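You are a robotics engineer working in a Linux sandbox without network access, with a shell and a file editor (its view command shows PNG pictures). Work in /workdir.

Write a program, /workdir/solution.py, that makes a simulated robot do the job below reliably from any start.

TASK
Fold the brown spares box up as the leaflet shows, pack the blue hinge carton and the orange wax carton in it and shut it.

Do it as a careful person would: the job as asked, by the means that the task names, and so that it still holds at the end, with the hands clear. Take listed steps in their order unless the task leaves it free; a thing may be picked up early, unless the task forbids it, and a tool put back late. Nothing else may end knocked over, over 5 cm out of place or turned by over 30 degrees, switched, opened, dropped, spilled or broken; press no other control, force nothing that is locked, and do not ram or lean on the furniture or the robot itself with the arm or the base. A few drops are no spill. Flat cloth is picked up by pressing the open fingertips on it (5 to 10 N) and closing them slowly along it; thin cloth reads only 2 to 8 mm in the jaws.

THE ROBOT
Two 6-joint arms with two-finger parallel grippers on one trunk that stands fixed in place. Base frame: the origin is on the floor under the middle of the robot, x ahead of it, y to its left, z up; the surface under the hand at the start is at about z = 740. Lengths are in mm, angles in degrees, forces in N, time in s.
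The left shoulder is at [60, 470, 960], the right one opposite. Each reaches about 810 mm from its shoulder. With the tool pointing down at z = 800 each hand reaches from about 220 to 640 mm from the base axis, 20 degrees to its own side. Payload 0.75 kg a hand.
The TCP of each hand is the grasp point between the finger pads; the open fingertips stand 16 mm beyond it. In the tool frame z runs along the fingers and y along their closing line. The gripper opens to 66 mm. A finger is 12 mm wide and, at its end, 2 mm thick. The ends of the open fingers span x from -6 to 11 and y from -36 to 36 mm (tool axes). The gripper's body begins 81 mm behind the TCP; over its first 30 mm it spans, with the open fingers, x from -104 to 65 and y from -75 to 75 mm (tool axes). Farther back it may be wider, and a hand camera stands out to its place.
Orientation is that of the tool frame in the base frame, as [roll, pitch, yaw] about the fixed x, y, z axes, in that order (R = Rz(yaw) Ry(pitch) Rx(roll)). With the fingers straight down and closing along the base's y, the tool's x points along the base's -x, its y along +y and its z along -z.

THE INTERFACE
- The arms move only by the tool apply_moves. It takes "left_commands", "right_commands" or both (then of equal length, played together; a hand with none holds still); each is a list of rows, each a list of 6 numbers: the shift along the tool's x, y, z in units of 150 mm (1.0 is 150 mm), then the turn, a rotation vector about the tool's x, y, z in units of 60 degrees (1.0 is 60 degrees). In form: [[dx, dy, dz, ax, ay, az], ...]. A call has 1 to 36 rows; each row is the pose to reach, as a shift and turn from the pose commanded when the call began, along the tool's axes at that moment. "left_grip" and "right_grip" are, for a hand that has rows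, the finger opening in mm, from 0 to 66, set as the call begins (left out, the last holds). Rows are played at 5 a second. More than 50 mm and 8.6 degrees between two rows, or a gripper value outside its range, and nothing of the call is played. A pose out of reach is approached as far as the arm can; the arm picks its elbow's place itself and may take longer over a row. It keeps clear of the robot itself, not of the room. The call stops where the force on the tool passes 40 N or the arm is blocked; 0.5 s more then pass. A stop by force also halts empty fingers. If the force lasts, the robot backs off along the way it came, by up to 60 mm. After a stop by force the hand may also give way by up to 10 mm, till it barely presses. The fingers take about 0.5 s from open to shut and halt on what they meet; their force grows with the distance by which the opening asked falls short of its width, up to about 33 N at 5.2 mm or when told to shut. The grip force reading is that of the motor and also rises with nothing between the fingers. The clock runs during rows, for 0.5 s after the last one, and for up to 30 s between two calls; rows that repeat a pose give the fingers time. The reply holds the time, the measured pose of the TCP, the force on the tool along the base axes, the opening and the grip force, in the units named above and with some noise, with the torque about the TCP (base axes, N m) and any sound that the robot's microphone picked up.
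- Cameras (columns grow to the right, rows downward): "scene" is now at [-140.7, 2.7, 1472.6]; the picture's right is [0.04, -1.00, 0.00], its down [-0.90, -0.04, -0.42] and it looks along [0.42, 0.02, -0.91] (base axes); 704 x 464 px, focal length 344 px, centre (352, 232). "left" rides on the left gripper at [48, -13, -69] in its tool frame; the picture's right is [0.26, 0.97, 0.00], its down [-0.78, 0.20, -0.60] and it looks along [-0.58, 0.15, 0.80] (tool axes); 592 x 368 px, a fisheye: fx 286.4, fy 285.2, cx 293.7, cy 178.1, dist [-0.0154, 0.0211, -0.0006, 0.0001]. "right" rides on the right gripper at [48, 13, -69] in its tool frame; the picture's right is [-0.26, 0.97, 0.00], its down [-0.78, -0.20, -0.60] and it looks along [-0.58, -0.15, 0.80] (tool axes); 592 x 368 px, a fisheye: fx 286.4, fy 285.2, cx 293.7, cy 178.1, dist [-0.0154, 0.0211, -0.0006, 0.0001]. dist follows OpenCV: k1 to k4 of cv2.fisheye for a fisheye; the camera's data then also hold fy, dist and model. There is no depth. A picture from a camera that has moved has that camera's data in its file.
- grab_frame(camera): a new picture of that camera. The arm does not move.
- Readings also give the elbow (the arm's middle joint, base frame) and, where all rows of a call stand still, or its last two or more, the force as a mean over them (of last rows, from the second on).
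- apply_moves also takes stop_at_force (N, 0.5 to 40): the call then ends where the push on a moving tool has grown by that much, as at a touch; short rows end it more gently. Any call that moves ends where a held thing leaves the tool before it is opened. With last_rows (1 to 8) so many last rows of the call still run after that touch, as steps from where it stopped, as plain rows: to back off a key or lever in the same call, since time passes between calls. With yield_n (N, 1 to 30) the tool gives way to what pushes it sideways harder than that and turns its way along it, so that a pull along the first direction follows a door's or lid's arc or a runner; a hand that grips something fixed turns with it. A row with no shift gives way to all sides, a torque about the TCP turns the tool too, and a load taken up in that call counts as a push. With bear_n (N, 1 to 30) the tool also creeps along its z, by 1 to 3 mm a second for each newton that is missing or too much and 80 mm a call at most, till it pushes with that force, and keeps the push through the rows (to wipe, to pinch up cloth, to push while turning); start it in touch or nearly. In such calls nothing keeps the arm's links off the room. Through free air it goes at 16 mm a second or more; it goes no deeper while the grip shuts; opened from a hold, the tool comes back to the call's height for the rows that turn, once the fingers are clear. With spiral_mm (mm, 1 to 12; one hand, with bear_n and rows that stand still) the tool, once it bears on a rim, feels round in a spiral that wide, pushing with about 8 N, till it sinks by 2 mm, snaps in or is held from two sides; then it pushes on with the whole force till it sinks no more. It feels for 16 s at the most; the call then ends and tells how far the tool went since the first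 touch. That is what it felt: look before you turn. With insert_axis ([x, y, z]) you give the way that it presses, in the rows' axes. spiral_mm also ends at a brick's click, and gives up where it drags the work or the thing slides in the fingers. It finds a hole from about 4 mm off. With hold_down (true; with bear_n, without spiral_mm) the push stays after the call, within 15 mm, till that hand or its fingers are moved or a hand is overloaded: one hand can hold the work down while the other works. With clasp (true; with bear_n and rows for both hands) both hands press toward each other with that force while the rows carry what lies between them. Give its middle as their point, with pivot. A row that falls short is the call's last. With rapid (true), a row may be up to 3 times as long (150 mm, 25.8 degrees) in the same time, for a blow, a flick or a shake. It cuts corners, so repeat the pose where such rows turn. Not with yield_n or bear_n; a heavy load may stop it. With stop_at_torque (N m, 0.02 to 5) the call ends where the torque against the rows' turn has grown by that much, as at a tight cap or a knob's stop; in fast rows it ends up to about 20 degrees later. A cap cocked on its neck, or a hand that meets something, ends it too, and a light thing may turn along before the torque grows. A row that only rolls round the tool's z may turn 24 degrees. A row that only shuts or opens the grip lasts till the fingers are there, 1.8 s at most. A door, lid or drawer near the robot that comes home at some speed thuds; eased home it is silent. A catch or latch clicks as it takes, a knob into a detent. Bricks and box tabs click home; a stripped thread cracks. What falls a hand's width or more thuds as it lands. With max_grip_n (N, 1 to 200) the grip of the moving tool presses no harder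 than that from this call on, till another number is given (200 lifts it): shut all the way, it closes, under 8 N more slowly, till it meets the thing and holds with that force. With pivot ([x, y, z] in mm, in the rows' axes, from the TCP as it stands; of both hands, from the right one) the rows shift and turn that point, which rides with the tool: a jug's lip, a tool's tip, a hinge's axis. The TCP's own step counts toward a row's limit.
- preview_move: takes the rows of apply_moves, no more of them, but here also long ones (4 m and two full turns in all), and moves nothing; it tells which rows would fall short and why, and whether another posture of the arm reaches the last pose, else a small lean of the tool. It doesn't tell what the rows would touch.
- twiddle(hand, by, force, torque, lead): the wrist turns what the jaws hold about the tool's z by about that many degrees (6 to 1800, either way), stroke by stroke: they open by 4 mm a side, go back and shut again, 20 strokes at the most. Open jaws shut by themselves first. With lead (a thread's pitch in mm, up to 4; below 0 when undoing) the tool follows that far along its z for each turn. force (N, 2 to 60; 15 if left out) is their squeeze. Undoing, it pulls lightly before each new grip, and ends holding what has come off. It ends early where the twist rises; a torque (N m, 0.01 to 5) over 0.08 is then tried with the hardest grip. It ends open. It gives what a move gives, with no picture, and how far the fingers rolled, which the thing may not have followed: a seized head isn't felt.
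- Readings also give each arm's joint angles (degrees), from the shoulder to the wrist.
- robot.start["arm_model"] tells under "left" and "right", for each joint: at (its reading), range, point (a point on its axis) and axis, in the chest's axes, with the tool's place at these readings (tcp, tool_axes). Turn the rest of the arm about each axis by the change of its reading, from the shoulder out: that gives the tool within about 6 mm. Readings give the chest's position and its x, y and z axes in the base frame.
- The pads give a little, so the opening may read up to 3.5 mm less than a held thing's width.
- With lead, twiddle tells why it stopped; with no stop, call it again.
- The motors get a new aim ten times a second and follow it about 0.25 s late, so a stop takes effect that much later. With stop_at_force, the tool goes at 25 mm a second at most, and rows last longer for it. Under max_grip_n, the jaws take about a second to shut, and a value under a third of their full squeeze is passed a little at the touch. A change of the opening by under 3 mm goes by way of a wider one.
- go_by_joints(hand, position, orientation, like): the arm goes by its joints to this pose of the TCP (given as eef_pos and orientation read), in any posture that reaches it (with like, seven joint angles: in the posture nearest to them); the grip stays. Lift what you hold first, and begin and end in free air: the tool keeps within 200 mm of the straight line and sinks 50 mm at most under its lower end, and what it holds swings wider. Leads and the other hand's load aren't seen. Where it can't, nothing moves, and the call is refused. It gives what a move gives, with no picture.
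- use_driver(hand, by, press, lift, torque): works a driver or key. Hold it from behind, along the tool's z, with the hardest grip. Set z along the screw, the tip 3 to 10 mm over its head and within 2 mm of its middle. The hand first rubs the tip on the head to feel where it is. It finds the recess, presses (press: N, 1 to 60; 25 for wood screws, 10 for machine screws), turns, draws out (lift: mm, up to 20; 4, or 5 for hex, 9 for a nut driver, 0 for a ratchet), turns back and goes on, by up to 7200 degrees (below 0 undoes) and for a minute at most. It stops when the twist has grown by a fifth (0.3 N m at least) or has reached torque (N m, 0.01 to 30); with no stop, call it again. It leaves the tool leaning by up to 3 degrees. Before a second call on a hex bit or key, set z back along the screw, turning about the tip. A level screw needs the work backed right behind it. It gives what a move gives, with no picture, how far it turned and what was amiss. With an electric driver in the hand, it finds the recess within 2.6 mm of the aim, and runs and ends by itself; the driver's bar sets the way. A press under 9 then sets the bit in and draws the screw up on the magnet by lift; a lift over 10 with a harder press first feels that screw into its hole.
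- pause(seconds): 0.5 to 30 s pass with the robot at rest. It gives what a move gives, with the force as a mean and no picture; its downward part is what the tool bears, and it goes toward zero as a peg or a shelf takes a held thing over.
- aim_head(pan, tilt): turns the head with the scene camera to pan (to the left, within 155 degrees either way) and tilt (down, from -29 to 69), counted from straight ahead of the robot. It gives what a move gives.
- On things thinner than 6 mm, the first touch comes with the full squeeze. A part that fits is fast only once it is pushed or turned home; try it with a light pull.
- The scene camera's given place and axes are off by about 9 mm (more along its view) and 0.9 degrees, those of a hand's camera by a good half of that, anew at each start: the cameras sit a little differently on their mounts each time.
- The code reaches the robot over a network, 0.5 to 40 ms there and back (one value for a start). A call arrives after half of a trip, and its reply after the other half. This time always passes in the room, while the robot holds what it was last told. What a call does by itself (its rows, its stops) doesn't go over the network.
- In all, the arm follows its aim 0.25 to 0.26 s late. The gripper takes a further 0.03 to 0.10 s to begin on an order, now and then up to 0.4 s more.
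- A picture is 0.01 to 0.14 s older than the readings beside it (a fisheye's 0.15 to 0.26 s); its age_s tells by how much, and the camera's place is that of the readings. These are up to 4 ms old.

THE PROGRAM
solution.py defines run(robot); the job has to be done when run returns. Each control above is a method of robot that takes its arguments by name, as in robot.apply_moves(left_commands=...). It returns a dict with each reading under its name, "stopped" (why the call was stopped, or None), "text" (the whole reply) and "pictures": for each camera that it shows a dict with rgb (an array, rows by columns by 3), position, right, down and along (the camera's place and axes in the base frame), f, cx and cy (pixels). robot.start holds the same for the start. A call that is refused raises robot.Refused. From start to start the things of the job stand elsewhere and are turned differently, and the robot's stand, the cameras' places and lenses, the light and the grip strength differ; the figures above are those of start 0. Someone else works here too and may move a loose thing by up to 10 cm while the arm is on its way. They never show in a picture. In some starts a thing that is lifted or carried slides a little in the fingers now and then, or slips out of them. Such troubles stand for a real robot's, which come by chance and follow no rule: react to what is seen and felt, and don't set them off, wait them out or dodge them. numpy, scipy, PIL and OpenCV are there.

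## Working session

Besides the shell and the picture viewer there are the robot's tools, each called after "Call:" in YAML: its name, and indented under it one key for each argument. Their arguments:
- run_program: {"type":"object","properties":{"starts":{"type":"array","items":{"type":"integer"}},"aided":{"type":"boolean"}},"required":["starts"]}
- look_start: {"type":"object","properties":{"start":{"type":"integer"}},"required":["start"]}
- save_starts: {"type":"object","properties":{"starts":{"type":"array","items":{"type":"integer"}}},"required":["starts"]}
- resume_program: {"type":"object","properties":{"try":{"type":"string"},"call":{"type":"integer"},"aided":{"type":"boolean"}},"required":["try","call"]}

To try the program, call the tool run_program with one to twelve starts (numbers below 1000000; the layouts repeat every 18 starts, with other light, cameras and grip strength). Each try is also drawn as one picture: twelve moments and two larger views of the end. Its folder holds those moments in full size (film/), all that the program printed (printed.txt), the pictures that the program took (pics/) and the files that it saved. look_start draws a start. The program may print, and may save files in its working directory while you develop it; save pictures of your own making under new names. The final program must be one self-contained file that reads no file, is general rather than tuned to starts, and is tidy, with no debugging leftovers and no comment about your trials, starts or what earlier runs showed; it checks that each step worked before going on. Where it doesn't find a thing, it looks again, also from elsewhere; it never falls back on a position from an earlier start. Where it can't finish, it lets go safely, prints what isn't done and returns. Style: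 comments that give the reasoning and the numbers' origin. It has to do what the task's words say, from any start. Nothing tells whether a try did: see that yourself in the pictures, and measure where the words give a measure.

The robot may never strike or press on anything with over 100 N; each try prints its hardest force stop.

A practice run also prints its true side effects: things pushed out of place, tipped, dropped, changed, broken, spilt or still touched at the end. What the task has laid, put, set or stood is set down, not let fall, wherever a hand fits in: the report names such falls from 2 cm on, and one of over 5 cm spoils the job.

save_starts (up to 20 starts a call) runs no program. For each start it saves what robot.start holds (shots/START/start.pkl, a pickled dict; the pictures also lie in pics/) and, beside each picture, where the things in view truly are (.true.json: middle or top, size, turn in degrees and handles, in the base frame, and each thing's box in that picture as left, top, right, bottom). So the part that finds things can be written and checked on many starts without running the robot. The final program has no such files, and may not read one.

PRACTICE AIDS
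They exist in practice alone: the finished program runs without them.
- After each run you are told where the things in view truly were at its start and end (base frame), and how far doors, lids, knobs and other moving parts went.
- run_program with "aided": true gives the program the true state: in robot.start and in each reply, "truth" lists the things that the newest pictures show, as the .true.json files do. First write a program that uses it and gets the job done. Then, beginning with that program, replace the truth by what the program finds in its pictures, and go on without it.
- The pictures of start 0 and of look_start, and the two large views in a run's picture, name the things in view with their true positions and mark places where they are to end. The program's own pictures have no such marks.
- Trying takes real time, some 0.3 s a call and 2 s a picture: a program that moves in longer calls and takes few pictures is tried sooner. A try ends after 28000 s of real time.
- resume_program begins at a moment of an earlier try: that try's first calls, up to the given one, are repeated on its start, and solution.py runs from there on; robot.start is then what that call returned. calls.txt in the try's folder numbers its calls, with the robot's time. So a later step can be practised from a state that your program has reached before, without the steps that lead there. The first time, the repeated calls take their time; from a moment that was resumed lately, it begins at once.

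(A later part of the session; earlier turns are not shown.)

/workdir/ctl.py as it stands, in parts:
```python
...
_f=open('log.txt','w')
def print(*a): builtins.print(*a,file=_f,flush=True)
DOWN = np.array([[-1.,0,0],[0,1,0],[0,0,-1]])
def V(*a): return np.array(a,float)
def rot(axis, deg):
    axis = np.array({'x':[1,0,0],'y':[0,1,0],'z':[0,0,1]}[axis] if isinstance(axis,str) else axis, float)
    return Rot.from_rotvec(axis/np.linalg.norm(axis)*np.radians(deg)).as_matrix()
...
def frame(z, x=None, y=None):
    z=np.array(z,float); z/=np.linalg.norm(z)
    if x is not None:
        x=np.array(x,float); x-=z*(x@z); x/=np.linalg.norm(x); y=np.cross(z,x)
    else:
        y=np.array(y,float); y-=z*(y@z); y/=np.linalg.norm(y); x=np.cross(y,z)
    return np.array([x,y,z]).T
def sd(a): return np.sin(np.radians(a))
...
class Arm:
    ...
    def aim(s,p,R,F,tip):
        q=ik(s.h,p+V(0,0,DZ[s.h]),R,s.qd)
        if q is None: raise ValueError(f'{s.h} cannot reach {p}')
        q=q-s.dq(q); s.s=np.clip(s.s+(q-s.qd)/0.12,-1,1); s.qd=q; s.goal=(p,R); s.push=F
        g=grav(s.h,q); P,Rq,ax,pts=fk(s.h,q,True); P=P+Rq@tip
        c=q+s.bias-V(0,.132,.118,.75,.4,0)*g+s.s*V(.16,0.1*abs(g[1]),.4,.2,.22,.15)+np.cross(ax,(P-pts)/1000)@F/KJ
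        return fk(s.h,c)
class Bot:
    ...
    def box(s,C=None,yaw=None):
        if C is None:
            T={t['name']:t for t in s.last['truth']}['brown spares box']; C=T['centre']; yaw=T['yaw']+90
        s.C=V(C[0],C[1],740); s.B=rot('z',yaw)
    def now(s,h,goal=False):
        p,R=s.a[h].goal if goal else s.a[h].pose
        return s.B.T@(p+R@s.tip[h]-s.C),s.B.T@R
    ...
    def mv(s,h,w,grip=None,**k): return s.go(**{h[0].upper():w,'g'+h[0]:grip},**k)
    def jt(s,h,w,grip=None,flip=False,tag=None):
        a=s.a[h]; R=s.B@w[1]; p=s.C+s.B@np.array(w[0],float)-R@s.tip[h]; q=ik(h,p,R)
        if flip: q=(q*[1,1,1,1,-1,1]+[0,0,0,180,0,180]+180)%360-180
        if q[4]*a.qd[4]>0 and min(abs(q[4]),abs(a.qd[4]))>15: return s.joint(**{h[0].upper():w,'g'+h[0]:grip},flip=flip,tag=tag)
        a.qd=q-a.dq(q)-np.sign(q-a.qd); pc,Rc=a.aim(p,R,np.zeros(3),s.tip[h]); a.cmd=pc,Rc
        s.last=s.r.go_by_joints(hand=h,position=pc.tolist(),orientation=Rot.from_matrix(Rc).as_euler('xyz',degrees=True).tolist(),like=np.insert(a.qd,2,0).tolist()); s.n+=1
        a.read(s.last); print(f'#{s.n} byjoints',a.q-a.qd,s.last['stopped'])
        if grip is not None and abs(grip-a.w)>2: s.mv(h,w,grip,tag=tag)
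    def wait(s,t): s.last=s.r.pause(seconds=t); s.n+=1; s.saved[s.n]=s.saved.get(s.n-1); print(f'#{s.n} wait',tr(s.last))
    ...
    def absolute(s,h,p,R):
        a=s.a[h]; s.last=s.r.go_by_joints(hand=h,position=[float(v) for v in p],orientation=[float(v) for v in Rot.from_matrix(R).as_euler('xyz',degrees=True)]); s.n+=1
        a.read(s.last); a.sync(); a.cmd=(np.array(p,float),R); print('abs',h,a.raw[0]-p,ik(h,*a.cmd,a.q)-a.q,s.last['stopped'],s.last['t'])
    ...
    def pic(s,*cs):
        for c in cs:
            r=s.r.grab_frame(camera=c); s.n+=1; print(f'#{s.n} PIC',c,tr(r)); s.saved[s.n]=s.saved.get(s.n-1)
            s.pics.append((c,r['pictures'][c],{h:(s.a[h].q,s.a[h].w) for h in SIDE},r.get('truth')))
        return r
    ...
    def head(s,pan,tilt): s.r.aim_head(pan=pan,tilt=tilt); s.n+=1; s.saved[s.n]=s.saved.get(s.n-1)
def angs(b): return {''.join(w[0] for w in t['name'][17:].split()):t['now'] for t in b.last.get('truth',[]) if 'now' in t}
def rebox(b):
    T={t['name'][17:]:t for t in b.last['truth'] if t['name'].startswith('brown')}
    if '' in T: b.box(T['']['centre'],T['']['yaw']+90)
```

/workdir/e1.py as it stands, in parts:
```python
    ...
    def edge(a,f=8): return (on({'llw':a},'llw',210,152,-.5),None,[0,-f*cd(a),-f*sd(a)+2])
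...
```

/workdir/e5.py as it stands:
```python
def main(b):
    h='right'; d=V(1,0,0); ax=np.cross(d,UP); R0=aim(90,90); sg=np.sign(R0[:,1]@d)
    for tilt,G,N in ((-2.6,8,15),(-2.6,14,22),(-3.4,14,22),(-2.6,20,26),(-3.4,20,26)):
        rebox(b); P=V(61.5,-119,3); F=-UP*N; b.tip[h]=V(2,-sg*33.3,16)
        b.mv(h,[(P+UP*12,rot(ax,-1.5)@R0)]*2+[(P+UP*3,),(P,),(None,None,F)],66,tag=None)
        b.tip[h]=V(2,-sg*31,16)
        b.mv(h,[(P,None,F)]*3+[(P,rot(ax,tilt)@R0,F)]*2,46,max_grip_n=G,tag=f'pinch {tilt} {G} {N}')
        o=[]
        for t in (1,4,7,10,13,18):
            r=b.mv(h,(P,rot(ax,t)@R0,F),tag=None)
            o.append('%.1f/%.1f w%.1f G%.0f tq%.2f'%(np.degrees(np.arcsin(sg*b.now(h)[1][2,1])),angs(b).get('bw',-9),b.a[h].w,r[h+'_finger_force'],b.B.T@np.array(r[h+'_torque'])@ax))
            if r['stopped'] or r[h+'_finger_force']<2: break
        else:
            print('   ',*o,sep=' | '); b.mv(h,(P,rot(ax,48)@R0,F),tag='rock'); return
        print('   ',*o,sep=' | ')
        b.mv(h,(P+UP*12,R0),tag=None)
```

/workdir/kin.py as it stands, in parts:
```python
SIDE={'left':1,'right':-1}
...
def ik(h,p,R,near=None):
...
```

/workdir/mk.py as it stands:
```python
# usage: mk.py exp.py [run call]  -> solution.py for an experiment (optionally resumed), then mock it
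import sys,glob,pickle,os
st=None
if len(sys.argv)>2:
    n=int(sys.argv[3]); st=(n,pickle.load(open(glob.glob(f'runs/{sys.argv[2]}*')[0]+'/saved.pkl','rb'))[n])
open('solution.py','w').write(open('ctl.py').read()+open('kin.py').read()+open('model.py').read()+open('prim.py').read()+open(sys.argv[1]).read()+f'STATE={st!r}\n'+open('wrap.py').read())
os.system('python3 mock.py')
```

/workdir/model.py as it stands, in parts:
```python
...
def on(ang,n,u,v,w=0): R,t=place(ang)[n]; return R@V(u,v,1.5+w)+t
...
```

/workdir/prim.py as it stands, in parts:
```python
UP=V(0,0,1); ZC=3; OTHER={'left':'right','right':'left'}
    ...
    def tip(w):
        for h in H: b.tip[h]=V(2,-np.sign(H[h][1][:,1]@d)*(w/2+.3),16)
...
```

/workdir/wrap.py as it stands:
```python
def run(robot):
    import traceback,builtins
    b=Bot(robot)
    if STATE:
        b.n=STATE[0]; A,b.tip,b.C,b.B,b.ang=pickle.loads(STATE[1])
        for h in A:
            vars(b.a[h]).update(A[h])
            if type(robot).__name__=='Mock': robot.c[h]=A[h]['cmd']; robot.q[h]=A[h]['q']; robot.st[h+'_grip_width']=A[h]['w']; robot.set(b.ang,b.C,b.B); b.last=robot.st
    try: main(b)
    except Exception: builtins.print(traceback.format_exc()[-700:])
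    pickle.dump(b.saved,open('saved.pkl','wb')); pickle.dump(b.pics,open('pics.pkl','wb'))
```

View /workdir/start0/pics/000_scene.png

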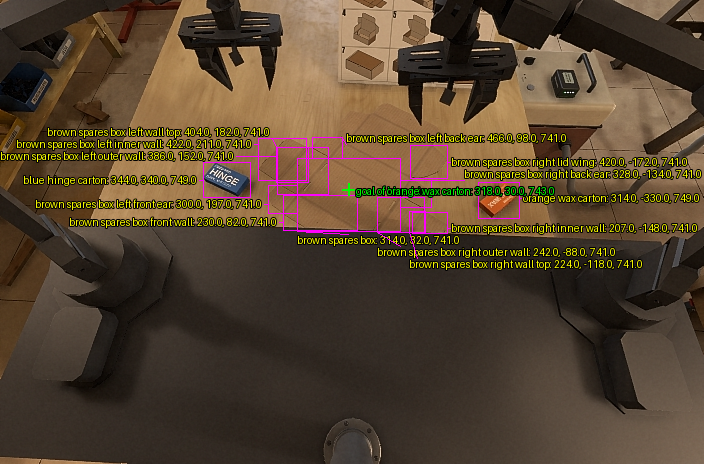

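```bash
cd /workdir && sed -i 's/^def print(\*a): builtins.print(\*a,file=_f,flush=True)/def print(*a,**k): builtins.print(*a,file=_f,flush=True,**k)/' ctl.py && python3 mk.py e5.py 019 8; cat e2.py; cat flat.py; cat vis0.py; cat calib_fit.py
```

```text
#12 None | r[44, 42, 82, 5, 55, -44] | HANDS 31 d405 d405
#16 None | r[44, 42, 82, 5, 55, -44] | HANDS 31 d405 d405
#18 pinch -3.4 14 22 | r[43, 45, 79, 8, 57, -46] | r.f--rbe -1@57 | r.f--table -0
#20 None | r[44, 42, 82, 5, 55, -44] | HANDS 31 d405 d405
#24 None | r[44, 42, 82, 5, 55, -44] | HANDS 31 d405 d405
#26 pinch -3.4 20 26 | r[43, 45, 79, 8, 57, -46] | r.f--rbe -1@57 | r.f--table -0
#28 None | r[44, 42, 82, 5, 55, -44] | HANDS 31 d405 d405
mock ok 20 calls 0 pics 24 s
def ratchet(b,h,name,P0,d,L,R0,strokes,press=12):
    """P0 hinge point, d outward unit, R0 tool frame at rest"""
    H=h[0].upper(); g='g'+h[0]; ax=np.cross(d,[0,0,1.]); sg=np.sign(R0[:,1]@d)
    def go(w,grip=None,**k): return b.go(**{H:w,g:grip},**k)
    def tip(w): b.tip[h]=V(2,-sg*(w/2+.3),16)
    tip(66); P=P0+d*(L+4-66.6)+[0,0,1.8]
    b.joint(**{H:(P+[0,0,40],rot(ax,-2)@R0)})
    go((P+[0,0,8],),66,step=12,tag=None)
    F=[0,0,-press]
    for a in strokes:
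        go([(P,),(None,None,F)],step=3,tag='down')
        rest=angs(b)[name]; w=L*cd(rest)-(3 if rest>5 else 0); tip(w)
        go([(P,None,F)]*4,max(w-8,0),max_grip_n=10,tag='pinch')
        go((P,rot(ax,a)@R0,F),tag='rock')
        tip(66)
        go([(P,None,[0,0,-4])]*3+[(P+[0,0,2],rot(ax,-2)@R0)],66,tag='back')
    go((P+[0,0,80],))
def bend(b,h,name,P0,d,R0,a,hold=0,r=20):
    H=h[0].upper(); g='g'+h[0]; ax=np.cross(d,[0,0,1.]); b.tip[h]=V(2,0,16); rebox(b)
    def go(w,grip=None,**k): return b.go(**{H:w,g:grip},**k)
    def at(t,r,F=0): return (P0+[0,0,.5]+r*(d*cd(t)+V(0,0,sd(t))),rot(ax,max(t,40)-90)@R0,[0,0,-F])
    t=angs(b)[name]
    b.joint(**{H:at(t,85),g:30},tag=None)
    go(at(t,r),step=15,tag='in'); go([at(t,r)]*3,0,max_grip_n=200,tag='clamp')
    go([at(x,r,3) for x in np.linspace(t,a,int((a-t)/6)+2)],tag=f'bent {a}')
    if hold: go([at(a,r,3)]*(5*hold),tag='held')
    go([at(x,r,3) for x in np.linspace(a,a-25,5)],tag='back')
    go([at(a-25,r)]*2+[at(a-25,100)],60,step=15,tag='FREE')
def main(b):
    b.box([304,30],-3.3)
    b.head(0,55)
    b.absolute('left',V(350,330,950),DOWN); b.absolute('right',V(350,-300,950),DOWN)
    b.pic('scene')
    A=(b,'left','liw',V(0,178.1,3),V(0,1,0))
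    ratchet(*A,61.6,DOWN,(35,55,55))
    for a,hold in ((95,0),(95,8),(120,0),(145,0)): bend(*A,DOWN,a,hold)
    b.go(L=[(None,)]*40)
    b.pic('scene','left')
from vis0 import *
HALF=[(315,0),(315,70),(308,87),(292,94),(259,94),(251,98),(232,152),(192,152),(168,143),(146,126),(130,103),(127,140),(112,168),(70,168),(66.5,171.3),(61,172),(61,239.7),(-61,239.7),(-61,172),(-66.5,171.3),(-70,168),(-112,168),(-127,140),(-129,105),(-129,0)]
OUT=np.array(HALF+[(u,-v) for u,v in HALF[::-1]],float)
CRE=[((-66.5,-100),(-66.5,100)),((66.5,-100),(66.5,100)),((129.7,-95),(129.7,95)),((259,-90),(259,90))]
EDG=[((315,-65),(315,65)),((-129,100),(-129,20)),((-129,-20),(-129,-100))]
SLOT=[]
for s in (1,-1):
    CRE+=[((135,97.6*s),(248,97.6*s)),((72,105*s),(124,105*s)),((-72,105*s),(-124,105*s)),((-58,174.7*s),(58,174.7*s)),((-15,108.3*s),(15,108.3*s))]
    for e in [((20,239.7),(-20,239.7)),((62.7,182),(60.3,234)),((-60.3,234),(-62.7,182)),((110,168),(75,168)),((-75,168),(-110,168)),((230,152),(194,152))]:
        EDG.append(tuple((u,v*s) for u,v in e)[::s])
    SLOT+=[((68,112*s),(68,160*s)),((-68,112*s),(-68,160*s)),((25,101.9*s),(46,101.9*s)),((-25,101.9*s),(-46,101.9*s))]
def pieces(lines,kind,L=30):
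    o=[]
    for a,b in lines:
        a=np.r_[a,0.];b=np.r_[b,0.]; n=max(1,round(np.linalg.norm(b-a)/L))
        o+=[(a+(b-a)*k/n,a+(b-a)*(k+1)/n,kind) for k in range(n)]
    return o
SEG=pieces(CRE,0)+pieces(EDG,1)+pieces(SLOT,2)
def feats(p):
    r=p['rgb'].astype('float32'); L=np.log(r+5); Ls=cv2.GaussianBlur(L,(0,0),1.5)
    g=L.mean(-1); ch=L[...,1]-0.6*L[...,0]-0.4*L[...,2]; rb=Ls[...,0]-Ls[...,2]; gs=Ls.mean(-1)
    bright=gs>np.percentile(gs,60); ref=np.median(rb[bright]); gm=np.median(gs[bright])
    bad=((rb<ref-0.35)|(rb>ref+0.5)|(gs<gm-0.65)).astype('uint8')
    bad=cv2.dilate(cv2.morphologyEx(bad,cv2.MORPH_OPEN,np.ones((9,9))),np.ones((13,13)))
    return np.dstack([g,ch,1-bad]).astype('float32')
def samp(F,q): 
    sh=q.shape[:-1]; q=q.reshape(sh[0],-1,2).astype('float32')
    return cv2.remap(F,q[...,0],q[...,1],cv2.INTER_LINEAR).reshape(*sh,-1)
from scipy.ndimage import gaussian_filter1d as gf
def moved(pose,x,about=None):
    R=Rot.from_rotvec(np.radians(x[3:6])).as_matrix(); a=pose[0] if about is None else about
    return a+R@(pose[0]-a)+x[:3],R@pose[1]
def fit(p,pose,F=None,ranges=(20,12,6,4,3)):
    F=feats(p) if F is None else F
    A=np.array([s[0] for s in SEG]);B=np.array([s[1] for s in SEG]);K=np.array([s[2] for s in SEG])
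    T=(B-A)/np.linalg.norm(B-A,axis=1)[:,None]; N=np.cross(T,[0,0,1.]); M=(A+B)/2
    for rg in ranges:
        o=np.arange(-rg-7,rg+7.1,0.5); t=np.linspace(0,1,24)
        P=A[:,None,None]+(B-A)[:,None,None]*t[None,None,:,None]+N[:,None,None]*o[None,:,None,None]
        S=samp(F,proj(p,P,pose)); ok=S[...,2].min(2)>0.99
        g=S[...,0].mean(2); ch=S[...,1].mean(2)
        resp=np.where(K[:,None]==1,gf(ch,3,axis=1,order=1)*7.5/0.04,(gf(g,3,axis=1)-gf(g,10,axis=1))/-0.04)
        ok=cv2.erode(ok.astype('uint8'),np.ones((1,25)))>0
        resp=np.where(ok&(np.abs(o)<=rg),resp,-1); i=resp.argmax(1); n=np.arange(len(i)); sc=resp[n,i]
        good=(sc>0.35)&(resp[n,i-1]>-1)&(resp[n,np.minimum(i+1,len(o)-1)]>-1)
        if good.sum()<8: return pose,0,9
        q=proj(p,(M+N*o[i][:,None])[good],pose)
        def res(x):
            ps=moved(pose,x); a=proj(p,(M-T)[good],ps); b=proj(p,(M+T)[good],ps); d=(b-a)/np.linalg.norm(b-a,axis=1)[:,None]
            return np.r_[d[:,0]*(q-a)[:,1]-d[:,1]*(q-a)[:,0],x/[20,20,20,5,5,5]]
        r=least_squares(res,np.zeros(6),loss='cauchy',f_scale=rg/4); pose=moved(pose,r.x); e=np.abs(r.fun[:-6])
    fit.obs=((M-T)[good],(M+T)[good],q)
    return pose,(e<1.5).sum(),np.median(e)
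def coarse(p,pose,F,S=3.):
    us=np.arange(-200,380,S); vs=np.arange(-310,310,S); U,V=np.meshgrid(us,vs,indexing='ij'); G=np.stack([U,V,0*U],-1)
    px=lambda a:np.round((np.array(a)[:,::-1]-[vs[0],us[0]])/S*16).astype('int32')
    m=cv2.fillPoly(np.zeros(U.shape,'float32'),[px(OUT)],1,shift=4); c=cv2.polylines(np.zeros(U.shape,'float32'),[px(l) for l in CRE+SLOT],False,1,shift=4)
    bl=lambda a,s:cv2.GaussianBlur(a,(0,0),s)
    T=np.dstack([-(bl(c,1)-bl(c,3))*4,bl(m,1)-bl(m,5)])[18:-18,18:-18]; best=(-1,)
    for yaw in np.arange(-9,9.1,1.5):
        ps=moved(pose,np.r_[0,0,0,0,0,yaw]); I=samp(F,proj(p,G,ps)); w=(I[...,2]>0.99).astype('float32')
        hp=lambda a,s:w*(a-bl(a*w,s)/(bl(w,s)+1e-3))
        I=np.dstack([np.clip(hp(I[...,0],3),-.06,.06),np.clip(hp(I[...,1],5),-.03,.03)*2])
        C=cv2.matchTemplate(I,T,cv2.TM_CCORR); k=np.unravel_index(C.argmax(),C.shape)
        if C[k]>best[0]: best=(C[k],(ps[0]-np.r_[(np.array(k)-18)*S,0],ps[1]))
    return best[1]
def locate(p,pose):
    F=feats(p); return fit(p,coarse(p,pose,F),F,(12,8,5,3,3))
fit.obs=None
import numpy as np, cv2, pickle, json
from scipy.spatial.transform import Rotation as Rot
from scipy.optimize import least_squares
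np.set_printoptions(precision=1, suppress=True, linewidth=200)
def load(path):
    d=json.load(open(path+'.json')); d['rgb']=cv2.imread(path+'.png')[:,:,::-1].copy(); return d
def campose(p):
    R=np.array([p['right'],p['down'],p['along']]).T
    return np.array(p['position'],float), Rot.from_matrix(R).as_matrix()
def proj(p,P,pose=None):
    c,R=pose or campose(p)
    Q=(np.asarray(P,float)-c)@R
    if p.get('model')=='fisheye':
        r=np.hypot(Q[...,0],Q[...,1])+1e-9; th=np.arctan2(r,Q[...,2]); k=p['dist']
        td=th*(1+k[0]*th**2+k[1]*th**4+k[2]*th**6+k[3]*th**8)
        return np.stack([p['cx']+p['f']*td*Q[...,0]/r,p['cy']+p['fy']*td*Q[...,1]/r],-1)
    return np.stack([p['cx']+p['f']*Q[...,0]/Q[...,2],p['cy']+p['f']*Q[...,1]/Q[...,2]],-1)
def boxT(c,yaw):
    return np.array([c[0],c[1],743.]),Rot.from_euler('z',yaw+90,degrees=True).as_matrix()
def rect(p,pose,u0=-140,u1=330,v0=-260,v1=260,s=2):
    U,V=np.meshgrid(np.arange(u1,u0,-1/s),np.arange(v1,v0,-1/s),indexing='ij')
    q=proj(p,np.stack([U,V,0*U],-1),pose).astype('float32')
    return cv2.remap(p['rgb'],q[...,0],q[...,1],cv2.INTER_CUBIC)
def inbox(p,T):
    c,R=campose(p); return T[1].T@(c-T[0]),T[1].T@R
from flat import *
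exec(open('kin.py').read())
np.set_printoptions(precision=2)
def grav(h,q):
    p,R,ax,pts=fk(h,q,True)
    ms=[(0.8,pts[1]+0.7*(pts[2]-pts[1]),1),(0.85,pts[2]+0.6*(pts[3]-pts[2]),2),(0.9,pts[3]+0.45*(p-pts[3]),4)]
    return np.array([sum(m*np.cross((c-pts[j])/1000,[0,0,-9.81])@ax[j] for m,c,k in ms if k>=j) for j in range(6)])
for run in ['008_start3','008_start21']:
  L=pickle.load(open(f'runs/{run}/log.pkl','rb')); T=boxT([304,30],-93.3)
  for H in SIDE:
    D=[]
    for h,p,r,c in L:
        if h!=H or p is None: continue
        P=np.array(r[h+'_eef_pos']);R=Rot.from_euler('xyz',r[h+'_orientation'],degrees=True).as_matrix(); q=ik(h,P,R,jq(r,h))
        cp=campose(p); D.append(dict(p=p,q=q,F=feats(p),m=(R.T@(cp[0]-P),R.T@cp[1]),g=grav(h,q)))
    def pred(d,x):
        dq=x[:6].copy(); dq[[1,2,3,4]]+=x[12:16]*d['g'][[1,2,3,4]]; dq[[3,4]]+=x[16:18]*np.tanh(d['g'][[3,4]]/0.05)
        P,R=fk(H,d['q']+dq); m=moved(d['m'],x[6:12])
        return T[1].T@(P+R@m[0]-T[0]),T[1].T@R@m[1]
    x=np.zeros(18)
    def res(x,sig):
        o=[]
        for d in D:
            if d['n']<nmin: continue
            ps=pred(d,x); A,B,q=d['obs']; a=proj(d['p'],A,ps); b=proj(d['p'],B,ps); t=(b-a)/np.linalg.norm(b-a,axis=1)[:,None]
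            o.append(t[:,0]*(q-a)[:,1]-t[:,1]*(q-a)[:,0])
        return np.r_[np.concatenate(o),x/sig]
    full=np.array([3]*6+[3]*3+[.5]*3+[1]*6,float)
    for it in range(3):
        nmin=22 if it==0 else 12
        for d in D:
            d['ps'],d['n'],e=locate(d['p'],pred(d,x)) if it==0 else fit(d['p'],pred(d,x),d['F'],(8,5,3)); d['obs']=fit.obs
        r=least_squares(res,x,args=(full,),loss='soft_l1'); x=r.x
    print(run,H,[d['n'].item() if d['n'] else 0 for d in D],np.std([d['m'][0] for d in D],0))
    for name,off in [('full',[]),('noback',[16,17]),('noflex',range(12,18))]:
        sig=full.copy(); sig[list(off)]=1e-4; x0=x.copy(); x0[list(off)]=0
        r=least_squares(res,x0,args=(sig,),loss='soft_l1',x_scale=sig)
        print(' ',name,np.median(np.abs(r.fun)).round(2),r.x[:6],r.x[6:12],r.x[12:],'poserr',np.median([np.abs(pred(d,r.x)[0]-d['ps'][0]) for d in D if d['n']>22],0))
```

```bash
cd /workdir && sed -i "s/^    h='right'; d=V(1,0,0)/    b.mv('left',(V(20,230,120),))\n    h='right'; d=V(1,0,0)/" e5.py && python3 mk.py e5.py 019 8
```

```text
#19 pinch -3.4 14 22 | r[43, 45, 79, 8, 57, -46] | r.f--rbe -1@57 | r.f--table -0
#27 pinch -3.4 20 26 | r[43, 45, 79, 8, 57, -46] | r.f--rbe -1@57 | r.f--table -0
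mock ok 21 calls 0 pics 25 s
```

Call:
resume_program:
  try: "019_start3"
  call: 8
  aided: true

```text
start 3: the program ran to its end; ended at 58 s after 40 calls; force stops 0; side effects: spares box right back ear is still touched; spares box right side is still touched; picture: runs/023_start3/film.png
truly, at the start (base frame, mm): brown spares box middle [304.0, 30.0, 741.0], turned -93.0 degrees; blue hinge carton middle [433.0, 365.0, 749.0], turned 136.0 degrees; brown spares box inside top [308.0, 30.0, 743.0], turned -93.0 degrees; orange wax carton middle [458.0, -264.0, 749.0], turned 51.0 degrees; brown spares box left wall top middle [314.0, 205.0, 741.0], turned to 0.0 degrees (shut 90.0, open 0.0); brown spares box left outer wall middle [312.0, 170.0, 741.0], turned to 0.0 degrees (shut 90.0, open 0.0); brown spares box left back ear middle [408.0, 159.0, 741.0], turned to 0.0 degrees (shut 90.0, open 0.0); brown spares box left inner wall middle [316.0, 239.0, 741.0], turned to 0.0 degrees (shut 90.0, open 0.0); brown spares box right outer wall middle [296.0, -110.0, 741.0], turned to 0.0 degrees (shut 90.0, open 0.0); brown spares box right back ear middle [392.0, -110.0, 741.0], turned to 0.0 degrees (shut 90.0, open 0.0); brown spares box right wall top middle [294.0, -144.0, 741.0], turned to 0.0 degrees (shut 90.0, open 0.0); brown spares box right inner wall middle [292.0, -179.0, 741.0], turned to 0.0 degrees (shut 90.0, open 0.0); brown spares box right front ear middle [199.0, -99.0, 741.0], turned to -0.0 degrees (shut 90.0, open 0.0); brown spares box left front ear middle [215.0, 170.0, 741.0], turned to -0.0 degrees (shut 90.0, open 0.0); brown spares box left lid wing middle [507.0, 139.0, 741.0], turned to 0.0 degrees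 (shut 90.0, open 0.0); brown spares box back wall middle [402.0, 24.0, 741.0], turned to -0.0 degrees (shut 90.0, open 0.0)
truly, at the end (base frame, mm): brown spares box middle [313.0, -12.0, 742.0], turned -93.0 degrees; blue hinge carton middle [433.0, 365.0, 749.0], turned 136.0 degrees; brown spares box inside top [317.0, -12.0, 743.0], turned -93.0 degrees; orange wax carton middle [458.0, -264.0, 749.0], turned 51.0 degrees; brown spares box right back ear middle [394.0, -152.0, 762.0], turned to -3.7 degrees (shut 90.0, open 0.0); brown spares box right outer wall middle [305.0, -152.0, 741.0], turned to -0.1 degrees (shut 90.0, open 0.0); brown spares box right lid wing middle [463.0, -141.0, 834.0], turned to 0.2 degrees (shut 90.0, open 0.0); brown spares box right wall top middle [303.0, -187.0, 741.0], turned to 0.6 degrees (shut 90.0, open 0.0); brown spares box back wall middle [402.0, -17.0, 764.0], turned to 46.1 degrees (shut 90.0, open 0.0); brown spares box right inner wall middle [301.0, -221.0, 742.0], turned to 0.0 degrees (shut 90.0, open 0.0); brown spares box left inner wall middle [325.0, 197.0, 742.0], turned to -0.0 degrees (shut 90.0, open 0.0); brown spares box lid middle [469.0, -21.0, 833.0], turned to -1.1 degrees (shut 90.0, open 0.0); brown spares box left wall top middle [323.0, 163.0, 742.0], turned to 0.4 degrees (shut 90.0, open 0.0); brown spares box left outer wall middle [321.0, 128.0, 742.0], turned to -0.0 degrees (shut 90.0, open 0.0); brown spares box left back ear middle [408.0, 118.0, 763.0], turned to 0.1 degrees (shut 90.0, open 0.0); brown spares box right front ear middle [209.0, -141.0, 742.0], turned to 0.3 degrees (shut 90.0, open 0.0)
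truly, parts that move: brown spares box left wall top turns from 90 (shut) to 0 (open) degrees: 0 at the start, 0 to 0.4 on the way, 0.4 at the end; brown spares box left outer wall turns from 90 (shut) to 0 (open) degrees: 0 at the start, -0.1 to 0 on the way, -0 at the end; brown spares box left back ear turns from 90 (shut) to 0 (open) degrees: 0 at the start, 0 to 0.1 on the way, 0.1 at the end; brown spares box left inner wall turns from 90 (shut) to 0 (open) degrees: 0 at the start, 0 to 0 on the way, -0 at the end; brown spares box right outer wall turns from 90 (shut) to 0 (open) degrees: 0 at the start, -0.1 to 0.3 on the way, -0.1 at the end; brown spares box right back ear turns from 90 (shut) to 0 (open) degrees: 0 at the start, -3.7 to 10.3 on the way, -3.7 at the end; brown spares box right wall top turns from 90 (shut) to 0 (open) degrees: 0 at the start, 0 to 0.6 on the way, 0.6 at the end; brown spares box right inner wall turns from 90 (shut) to 0 (open) degrees: 0 at the start, 0 to 0 on the way, 0 at the end
```

```bash
cd /workdir && cat runs/023*/log.txt
```

```text
#9  L [ 20.8 229.4 119. ] e[ 0.8 -0.6 -1. ] F[ 8 -7 -3] w0.0 box 315,-5,742 y1 t0 
#11 pinch -2.6 8 15 R [  63.3 -117.8    2.3] e[ 1.8  1.2 -0.7] F[-5 -4 20] w63.4 box 315,-5,742 y1 t0 
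    | 1.5/3.8 w63.1 G7 tq-0.61 | 4.3/6.6 w62.9 G7 tq-0.63 | 7.3/9.4 w62.9 G7 tq-0.70 | 10.0/0.1 w48.0 G0 tq-0.17
#18 pinch -2.6 14 22 R [  63.3 -118.6    2.2] e[ 1.8  0.4 -0.8] F[-12 -11  30] w63.6 box 316,-6,742 y1 t0 
    | 1.5/3.8 w62.9 G11 tq-0.84 | 4.3/6.5 w62.6 G12 tq-0.88 | 7.2/9.2 w62.4 G12 tq-0.79 | 10.1/12.0 w62.4 G12 tq-0.81 | 12.6/0.2 w45.4 G0 tq-0.18
#26 pinch -3.4 14 22 R [  64.7 -117.3    2.6] e[ 3.2  1.7 -0.4] F[-8 -6 27] w62.6 box 318,-6,742 y0 t0 
    | 1.8/4.3 w62.2 G13 tq-0.76 | 4.4/6.9 w62.2 G12 tq-0.74 | 7.0/9.2 w61.9 G12 tq-0.77 | 10.0/11.9 w61.9 G12 tq-0.83 | 12.9/14.3 w61.9 G12 tq-0.85 | 17.6/0.3 w45.1 G0 tq-0.34
#35 pinch -2.6 20 26 R [  64.2 -117.5    2.3] e[ 2.7  1.5 -0.7] F[-8 -7 30] w62.4 box 316,-8,742 y0 t0 
    | 1.5/3.6 w62.2 G18 tq-0.82 | 4.5/6.3 w59.8 G19 tq-0.50 | 7.1/0.6 w45.6 G0 tq-0.58
#41 pinch -3.4 20 26 R [  66.5 -119.5    2.5] e[ 5.  -0.5 -0.5] F[-6 -5 31] w58.8 box 315,-9,742 y-1 t0 
    | 1.7/4.0 w57.1 G19 tq-0.64 | 4.2/4.3 w55.7 G19 tq-0.76 | 7.3/7.4 w55.7 G19 tq-0.74 | 9.8/9.8 w55.7 G19 tq-0.69 | 12.9/12.8 w55.7 G19 tq-0.74 | 17.5/17.2 w55.7 G18 tq-0.73
#48 rock R [  61.9 -123.3   -0.3] e[ 0.4 -4.3 -3.3] F[ 1 -2 35] w55.4 box 313,-12,742 y-3 t0 bw=46 rbe=-4 
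```

```bash
cd /workdir && cat > e5.py <<'E'
def main(b):
    b.mv('left',(V(20,230,120),))
    h='right'; d=V(1,0,0); ax=np.cross(d,UP); R0=aim(90,90); sg=np.sign(R0[:,1]@d)
    for tilt,G,N,H in ((-4.5,12,15,0),(-2,16,18,9),(-4.5,12,15,8),(-3.2,16,18,9),(-4.5,16,18,9),(-6,16,18,9),(-4.5,24,18,9)):
        rebox(b); P=V(62,-119,3); F=-UP*N-d*H; b.tip[h]=V(2,-sg*33.3,16)
        # the outer tip is the one that lands
        dz=max(0,-66*sd(tilt)-3)
        b.mv(h,[(P+UP*14,rot(ax,tilt)@R0)]*2+[(P+UP*(3+dz),),(P+UP*dz,),(None,None,-UP*5)],66,tag=None)
        b.tip[h]=V(2,-sg*31,16); P=V(63.5,-119,3)
        b.mv(h,[(P+UP*dz,None,-UP*5)]*2+[(P,rot(ax,max(tilt,-2.8))@R0,F)],62,tag=None)
        b.mv(h,[(P,None,F)]*3,52,max_grip_n=G,tag=f'pinch {tilt} {G} {N} {H}')
        o=[]
        for t in (8,17):
            r=b.mv(h,(P,rot(ax,t)@R0,F),tag=None)
            o.append('%.1f/%.1f w%.1f G%.0f tq%.2f'%(np.degrees(np.arcsin(sg*b.now(h)[1][2,1])),angs(b).get('bw',-9),b.a[h].w,r[h+'_finger_force'],b.B.T@np.array(r[h+'_torque'])@ax))
            if r['stopped'] or r[h+'_finger_force']<2: break
        print('   ',*o,sep=' | ')
        b.mv(h,[(P,R0,F),(P+UP*12,R0)],66,tag=None); print('    rest',angs(b).get('bw'))
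E
python3 mk.py e5.py 019 8
```

```text
#10 None | r[42, 46, 77, 8, 59, -47] | r.f--table -0
#11 None | r[43, 45, 79, 7, 57, -46] | r.f--table -0
#20 None | r[42, 46, 77, 8, 59, -47] | r.f--table -0
#21 None | r[43, 45, 79, 7, 57, -46] | r.f--table -0
#25 None | r[43, 46, 79, 7, 58, -46] | r.f--table -0
#26 None | r[43, 45, 79, 7, 57, -46] | r.f--table -0
#30 None | r[42, 46, 77, 8, 59, -47] | r.f--table -0
#31 None | r[43, 45, 79, 7, 57, -46] | r.f--table -0
#35 None | r[42, 47, 76, 9, 61, -48] | r.f--table -0
#36 None | r[43, 45, 79, 7, 57, -46] | r.f--table -0
#40 None | r[42, 46, 77, 8, 59, -47] | r.f--table -0
#41 None | r[43, 45, 79, 7, 57, -46] | r.f--table -0
mock ok 36 calls 0 pics 44 s
```

```bash
cd /workdir && cat > e5.py <<'E'
def main(b):
    b.mv('left',(V(20,230,120),))
    h='right'; d=V(1,0,0); ax=np.cross(d,UP); R0=aim(90,90); sg=np.sign(R0[:,1]@d)
    for tilt,G,N,H in ((-2.8,12,15,0),(-1.8,16,18,9),(-2.8,12,15,8),(-3.8,16,18,9),(-2.8,16,18,9),(-2.8,22,18,9),(-2.8,16,18,0)):
        rebox(b); P=V(62,-119,3); F=-UP*N-d*H; b.tip[h]=V(2,-sg*33.3,16)
        b.mv(h,[(P+UP*14,rot(ax,tilt)@R0)]*2+[(P+UP*3,),(P,),(None,None,-UP*N)],66,tag=None)
        b.tip[h]=V(2,-sg*32,16)
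        b.mv(h,[(P,None,F)]*3,52,max_grip_n=G,tag=f'pinch {tilt} {G} {N} {H}')
        o=[]
        for t in (8,18):
            r=b.mv(h,(P,rot(ax,t)@R0,F),tag=None)
            o.append('%.1f/%.1f w%.1f G%.0f tq%.2f'%(np.degrees(np.arcsin(sg*b.now(h)[1][2,1])),angs(b).get('bw',-9),b.a[h].w,r[h+'_finger_force'],b.B.T@np.array(r[h+'_torque'])@ax))
            if r['stopped'] or r[h+'_finger_force']<2: break
        print('   ',*o,sep=' | ')
        b.mv(h,[(P,R0,F),(P+UP*12,R0)],66,tag=None); print('    rest',angs(b).get('bw'))
E
python3 mk.py e5.py 019 8 | tail -3
```

```text
#30 None | r[43, 45, 79, 7, 57, -46] | r.f--table -0
#34 None | r[43, 45, 79, 7, 57, -46] | r.f--table -0
mock ok 29 calls 0 pics 36 s
```

Call:
resume_program:
  try: "019_start3"
  call: 8
  aided: true

```text
start 3: the program ran to its end; ended at 52 s after 32 calls; force stops 0; side effects: none; picture: runs/024_start3/film.png
truly, at the start (base frame, mm): brown spares box middle [304.0, 30.0, 741.0], turned -93.0 degrees; blue hinge carton middle [433.0, 365.0, 749.0], turned 136.0 degrees; brown spares box inside top [308.0, 30.0, 743.0], turned -93.0 degrees; orange wax carton middle [458.0, -264.0, 749.0], turned 51.0 degrees; brown spares box left wall top middle [314.0, 205.0, 741.0], turned to 0.0 degrees (shut 90.0, open 0.0); brown spares box left outer wall middle [312.0, 170.0, 741.0], turned to 0.0 degrees (shut 90.0, open 0.0); brown spares box left back ear middle [408.0, 159.0, 741.0], turned to 0.0 degrees (shut 90.0, open 0.0); brown spares box left inner wall middle [316.0, 239.0, 741.0], turned to 0.0 degrees (shut 90.0, open 0.0); brown spares box right outer wall middle [296.0, -110.0, 741.0], turned to 0.0 degrees (shut 90.0, open 0.0); brown spares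 box right back ear middle [392.0, -110.0, 741.0], turned to 0.0 degrees (shut 90.0, open 0.0); brown spares box right wall top middle [294.0, -144.0, 741.0], turned to 0.0 degrees (shut 90.0, open 0.0); brown spares box right inner wall middle [292.0, -179.0, 741.0], turned to 0.0 degrees (shut 90.0, open 0.0); brown spares box right front ear middle [199.0, -99.0, 741.0], turned to -0.0 degrees (shut 90.0, open 0.0); brown spares box left front ear middle [215.0, 170.0, 741.0], turned to -0.0 degrees (shut 90.0, open 0.0); brown spares box left lid wing middle [507.0, 139.0, 741.0], turned to 0.0 degrees (shut 90.0, open 0.0); brown spares box back wall middle [402.0, 24.0, 741.0], turned to -0.0 degrees (shut 90.0, open 0.0)
truly, at the end (base frame, mm): brown spares box middle [218.0, -4.0, 742.0], turned -98.0 degrees; blue hinge carton middle [433.0, 365.0, 749.0], turned 136.0 degrees; brown spares box inside top [222.0, -5.0, 743.0], turned -98.0 degrees; orange wax carton middle [458.0, -264.0, 749.0], turned 51.0 degrees; brown spares box right back ear middle [294.0, -151.0, 742.0], turned to -0.0 degrees (shut 90.0, open 0.0); brown spares box right lid wing middle [395.0, -151.0, 742.0], turned to 0.4 degrees (shut 90.0, open 0.0); brown spares box right outer wall middle [198.0, -143.0, 742.0], turned to 0.1 degrees (shut 90.0, open 0.0); brown spares box back wall middle [315.0, -18.0, 742.0], turned to 0.0 degrees (shut 90.0, open 0.0); brown spares box right wall top middle [193.0, -177.0, 742.0], turned to 0.3 degrees (shut 90.0, open 0.0); brown spares box right inner wall middle [188.0, -211.0, 742.0], turned to 0.0 degrees (shut 90.0, open 0.0); brown spares box lid middle [410.0, -32.0, 742.0], turned to -0.0 degrees (shut 90.0, open 0.0); brown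 spares box left inner wall middle [248.0, 203.0, 742.0], turned to -0.0 degrees (shut 90.0, open 0.0); brown spares box left wall top middle [243.0, 169.0, 742.0], turned to 0.4 degrees (shut 90.0, open 0.0); brown spares box left back ear middle [333.0, 116.0, 742.0], turned to 0.1 degrees (shut 90.0, open 0.0); brown spares box left outer wall middle [238.0, 135.0, 741.0], turned to -0.0 degrees (shut 90.0, open 0.0); brown spares box right front ear middle [103.0, -124.0, 742.0], turned to 0.2 degrees (shut 90.0, open 0.0)
truly, parts that move: brown spares box left wall top turns from 90 (shut) to 0 (open) degrees: 0 at the start, 0 to 0.4 on the way, 0.4 at the end; brown spares box left outer wall turns from 90 (shut) to 0 (open) degrees: 0 at the start, 0 to 0.2 on the way, -0 at the end; brown spares box left back ear turns from 90 (shut) to 0 (open) degrees: 0 at the start, 0 to 0.1 on the way, 0.1 at the end; brown spares box left inner wall turns from 90 (shut) to 0 (open) degrees: 0 at the start, 0 to 0 on the way, -0 at the end; brown spares box right outer wall turns from 90 (shut) to 0 (open) degrees: 0 at the start, -0.2 to 0.1 on the way, 0.1 at the end; brown spares box right back ear turns from 90 (shut) to 0 (open) degrees: 0 at the start, -0.6 to 5 on the way, -0 at the end; brown spares box right wall top turns from 90 (shut) to 0 (open) degrees: 0 at the start, 0 to 0.4 on the way, 0.3 at the end; brown spares box right inner wall turns from 90 (shut) to 0 (open) degrees: 0 at the start, 0 to 0 on the way, 0 at the end
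```

```bash
cd /workdir && cat runs/024*/log.txt
```

```text
#9  L [ 20.8 228.8 118.4] e[ 0.8 -1.2 -1.6] F[ 8 -7 -4] w0.0 box 315,-5,742 y1 t0 
#11 pinch -2.8 12 15 0 R [  64.1 -117.8    2.6] e[ 2.1  1.2 -0.4] F[ 8  7 12] w62.6 box 316,-5,742 y1 t0 
    | 8.3/10.6 w62.2 G9 tq-0.65 | 17.9/0.0 w52.1 G0 tq-0.44
    rest 0.0
#16 pinch -1.8 16 18 9 R [  57.6 -120.2    2.7] e[-4.4 -1.2 -0.3] F[13  6 14] w59.8 box 308,-7,742 y-1 t0 
    | 6.7/8.2 w57.8 G16 tq-0.70 | 16.8/0.4 w52.1 G0 tq-0.39
    rest -0.8
#21 pinch -2.8 12 15 8 R [  60.3 -120.5    4.8] e[-1.7 -1.5  1.8] F[10  2 16] w52.6 box 289,-6,742 y-1 t0 
    | 6.5/0.0 w50.9 G0 tq-0.47
    rest -0.0
#25 pinch -3.8 16 18 9 R [  63.6 -116.5    5.7] e[1.6 2.5 2.7] F[15  6 17] w53.8 box 272,-4,742 y-2 t0 
    | 7.0/0.1 w51.6 G0 tq-0.60
    rest -0.0
#29 pinch -2.8 16 18 9 R [  60.8 -119.     2.6] e[-1.2 -0.  -0.4] F[12  4 18] w56.4 box 252,-4,742 y-4 t0 
    | 6.8/9.2 w54.7 G8 tq-0.73 | 17.0/0.3 w51.4 G0 tq-0.38
    rest -0.0
#34 pinch -2.8 22 18 9 R [  59.4 -119.8    2.8] e[-2.6 -0.8 -0.2] F[ 8 -1 16] w52.8 box 232,-3,742 y-5 t0 
    | 6.9/0.1 w50.9 G0 tq-0.51
    rest -0.0
#38 pinch -2.8 16 18 0 R [  68.  -117.7    3.9] e[6.  1.3 0.9] F[ 4  4 23] w52.6 box 222,-2,742 y-7 t0 
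    | 8.0/0.0 w51.6 G0 tq-0.31
    rest 0.0
```

```bash
cd /workdir
cp prim.py prim_old.py
cat > prim.py <<'E'
UP=V(0,0,1); ZC=3; OTHER={'left':'right','right':'left'}
def arc(a,c,d=12): return np.linspace(a,c,int(abs(c-a)/d)+2)[1:]
def begin(b):
    b.head(0,55)
    b.absolute('left',V(350,330,950),DOWN); b.absolute('right',V(350,-300,950),DOWN)
    b.pic('scene')
def press(b,h,p,R,F=14,w=66,flip=False,high=70):
    b.tip[h]=V(7.5 if R[2,0]<-.1 else -3.3 if R[2,0]>.1 else 2,0,16); p=V(*p,ZC)
    b.jt(h,(p+UP*high,R),w,flip)
    b.mv(h,[(p+UP*12,),(p+UP*4,),(p,),(None,None,-UP*F)],tag='press')
def lift(b,h,d=80,grip=None,**k): b.mv(h,(b.now(h,True)[0]+UP*d,),grip,**k)
def upright(b,h,p,d):
    """fingers down, closing along d: of the two wrist rolls the one nearer the middle"""
    Rs=[frame(-UP,y=d*k) for k in (1,-1)]
    return min(Rs,key=lambda R:abs(ik(h,b.C+b.B@p,b.B@R)[5]))
def crank(b,h,name,hinge,d,L,a,N=14,G=12,R0=None):
    ax=np.cross(d,UP); F=-UP*N; P=V(*hinge,ZC)+d*(L+4-66.3)
    R0=upright(b,h,P,d) if R0 is None else R0; sg=np.sign(R0[:,1]@d); R=lambda t:rot(ax,t)@R0
    b.tip[h]=V(2,-sg*33.3,16); b.jt(h,(P+UP*50,R(-2.6)),66)
    b.mv(h,[(P+UP*12,),(P+UP*4,),(P,),(None,None,F)],tag='down')
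    b.tip[h]=V(2,-sg*31,16); b.mv(h,[(P,None,F)]*4,52,max_grip_n=G,tag='pinch')
    b.mv(h,(P,R(a),F),tag='rock',ang={name:a})
    b.tip[h]=V(2,-sg*33.3,16); b.mv(h,[(P,None,-UP*4)]*2+[(P+UP*4,R(a/2)),(P+UP*50,R(0))],66,tag='off',ang={name:a/2-6})
def ear_rock(b,h,k,to=None,a=56):
    """k=+1 back wall, -1 front"""
    s=SIDE[h]; name='bw' if k>0 else 'fw'
    crank(b,h,h[0]+name[0]+'e',(90*k,105*s),V(0,s,0),63,36); rebox(b)
    d=V(k,0,0); ax=np.cross(d,UP); P=V(96.8*k,134*s,ZC+1.5); R0=upright(b,h,P,d); sg=np.sign(R0[:,1]@d)
    b.tip[h]=V(2,0,16); b.jt(h,(P+UP*45,R0),66)
    b.mv(h,[(P+UP*10,),(P,)],tag='at ear'); b.mv(h,[(P,)]*3,0,max_grip_n=200,tag='ear')
    b.tip[h]=V(2,-sg*27.5,16); P=V(69.3*k,134*s,ZC+1.5)
    if to: b.box(*to); b.mv(h,(P,R0),step=20,tag='drag')
    b.mv(h,[(P,rot(ax,a)@R0,-UP*3)]*8,tag='rock',ang={name:a})
    b.mv(h,(P,rot(ax,28)@R0),tag='relax',ang={name:28})
    b.tip[h]=V(2,-sg*31,16); z=b.now(h,True)[1][:,2]
    b.mv(h,[(P,)]*2+[(P-z*60,)],66,tag='off'); rebox(b)
def back(b):
    h='left'
    def at(t,v=122,w=0): return (on({'bw':t},'l',212,v,w+(v-97.6)*.17),rot('y',90-t)@rot('z',10)@aim(-90,0))
    press(b,'right',(-25,-118),aim(90,47),w=40)
    t=angs(b)['bw']; b.tip[h]=V(2,0,16)
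    b.jt(h,at(t,200),66,FLIP); b.mv(h,at(t),tag='fork'); b.mv(h,[at(t)]*3,0,max_grip_n=200,tag='clamp')
    for a in (60,90,120,150):
        b.mv(h,[at(x) for x in arc(t,a)],tag=f'bw {a}',ang={'bw':a,'llw':10,'rbe':0}); t=a
    b.pic('scene'); b.wait(6)
    b.mv(h,[at(x) for x in arc(t,88)],tag='88',ang={'bw':88})
    b.mv(h,[at(88)]*2+[at(88,200)],66,tag='free'); lift(b,'right'); rebox(b)
FLIP=True
E
cat > e6.py <<'E'
def main(b):
    begin(b); rebox(b)
    ear_rock(b,'right',1,((330,0),15))
    back(b)
    ear_rock(b,'right',-1,((400,0),0))
E
Q=1 python3 mk.py e6.py
```

```text
#5 None | r[45, 35, 87, 7, 55, 49]
#6 down | r[45, 41, 88, 7, 49, 49] | r.f--table -0
#7 pinch | r[45, 41, 87, 7, 49, 49]
MOCK call 8 right limit [ 54.  72.  33. -14. 106.  59.]
#8 rock | r[54, 70, 33, -14, 107, 59]
#9 off | r[46, 37, 85, 5, 58, 51]
#10 None | r[46, 38, 82, 5, 59, -39]
#11 at ear | r[46, 43, 83, 5, 54, -39]
#12 ear | r[46, 43, 83, 5, 54, -39]
#13 drag | r[41, 52, 65, 5, 63, -61] | r.f+-rbe -1@28 | r.f--rbe -1@28
#14 rock | r[55, 40, 112, -112, 37, 60] | r.f+-rbe -1@24 | r.f--rbe -1@33
#15 relax | r[48, 39, 95, -31, 26, -26] | r.f+-rbe -1@28 | r.f--rbe -1@33
#16 off | r[49, 29, 101, -27, 31, -29]
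#17 None | r[33, 25, 114, 69, 45, -120]
#18 press | r[33, 36, 114, 79, 41, -134]
#20 fork | l[17, 46, 112, -62, -68, 80]
#21 clamp | l[17, 46, 112, -62, -68, 80] | l.f+-llw -1@23
#22 bw 60 | l[24, 34, 128, -49, -72, 41]
#23 bw 90 | l[35, 32, 140, -34, -82, 3]
#24 bw 120 | l[49, 41, 144, -22, -100, -32] | l.rail-chest 0 | l.wrist-chest 0 | r.rail-rlw 7 | r.d405-l 7 | r.d405-rlw -1
MOCK call 25 left limit [  60.   59.  138.  -16. -115.  -65.]
#25 bw 150 | l[59, 59, 139, -16, -115, -64] | l.f--chest 1 | l.rail-liw 5 | l.rail-table -27 | l.rail-chest 0 | l.cam-liw -1 | l.cam-table -3 | l.d405-chest 0 | l.wrist-table -8 | l.wrist-chest 0 | r.f+-rlw -1@75
MOCK call 28 left limit [  53.   45.  144.  -19. -105.  -42.]
#28 88 | l[34, 31, 139, -35, -81, 6]
#29 free | l[22, 30, 152, -48, -90, 0]
#30  | r[33, 24, 114, 68, 46, -118]
#32 None | r[52, 21, 114, 8, 43, 37]
#33 down | r[52, 28, 115, 8, 35, 37] | r.f--table -0
#34 pinch | r[52, 28, 115, 8, 35, 37]
#35 rock | r[66, 44, 87, -17, 79, 63] | r.cam-chest 11
#36 off | r[53, 21, 113, 5, 46, 41]
#37 None | r[55, 21, 113, 5, 45, -48]
#38 at ear | r[55, 28, 114, 5, 38, -48] | r.rail-chest 15
#39 ear | r[55, 28, 114, 5, 38, -48] | r.rail-chest 15
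#40 drag | r[53, 32, 105, 5, 42, -35] | r.f+-rfe -1@28 | r.f--rfe -1@28
#41 rock | r[36, 62, 59, 36, 105, -56] | r.f+-rfe -1@29 | r.f--rfe -1@28 | r.rail-bw 2 | r.rail-rbe 2 | r.d405-l 4 | r.d405-rlw 6 | r.wrist-l 8 | r.wrist-rlw -1
#42 relax | r[43, 43, 85, 25, 73, -54] | r.f+-rfe -1@32 | r.f--rfe -1@27
#43 off | r[41, 40, 79, 23, 82, -53]
mock ok 43 calls 2 pics 72 s
```

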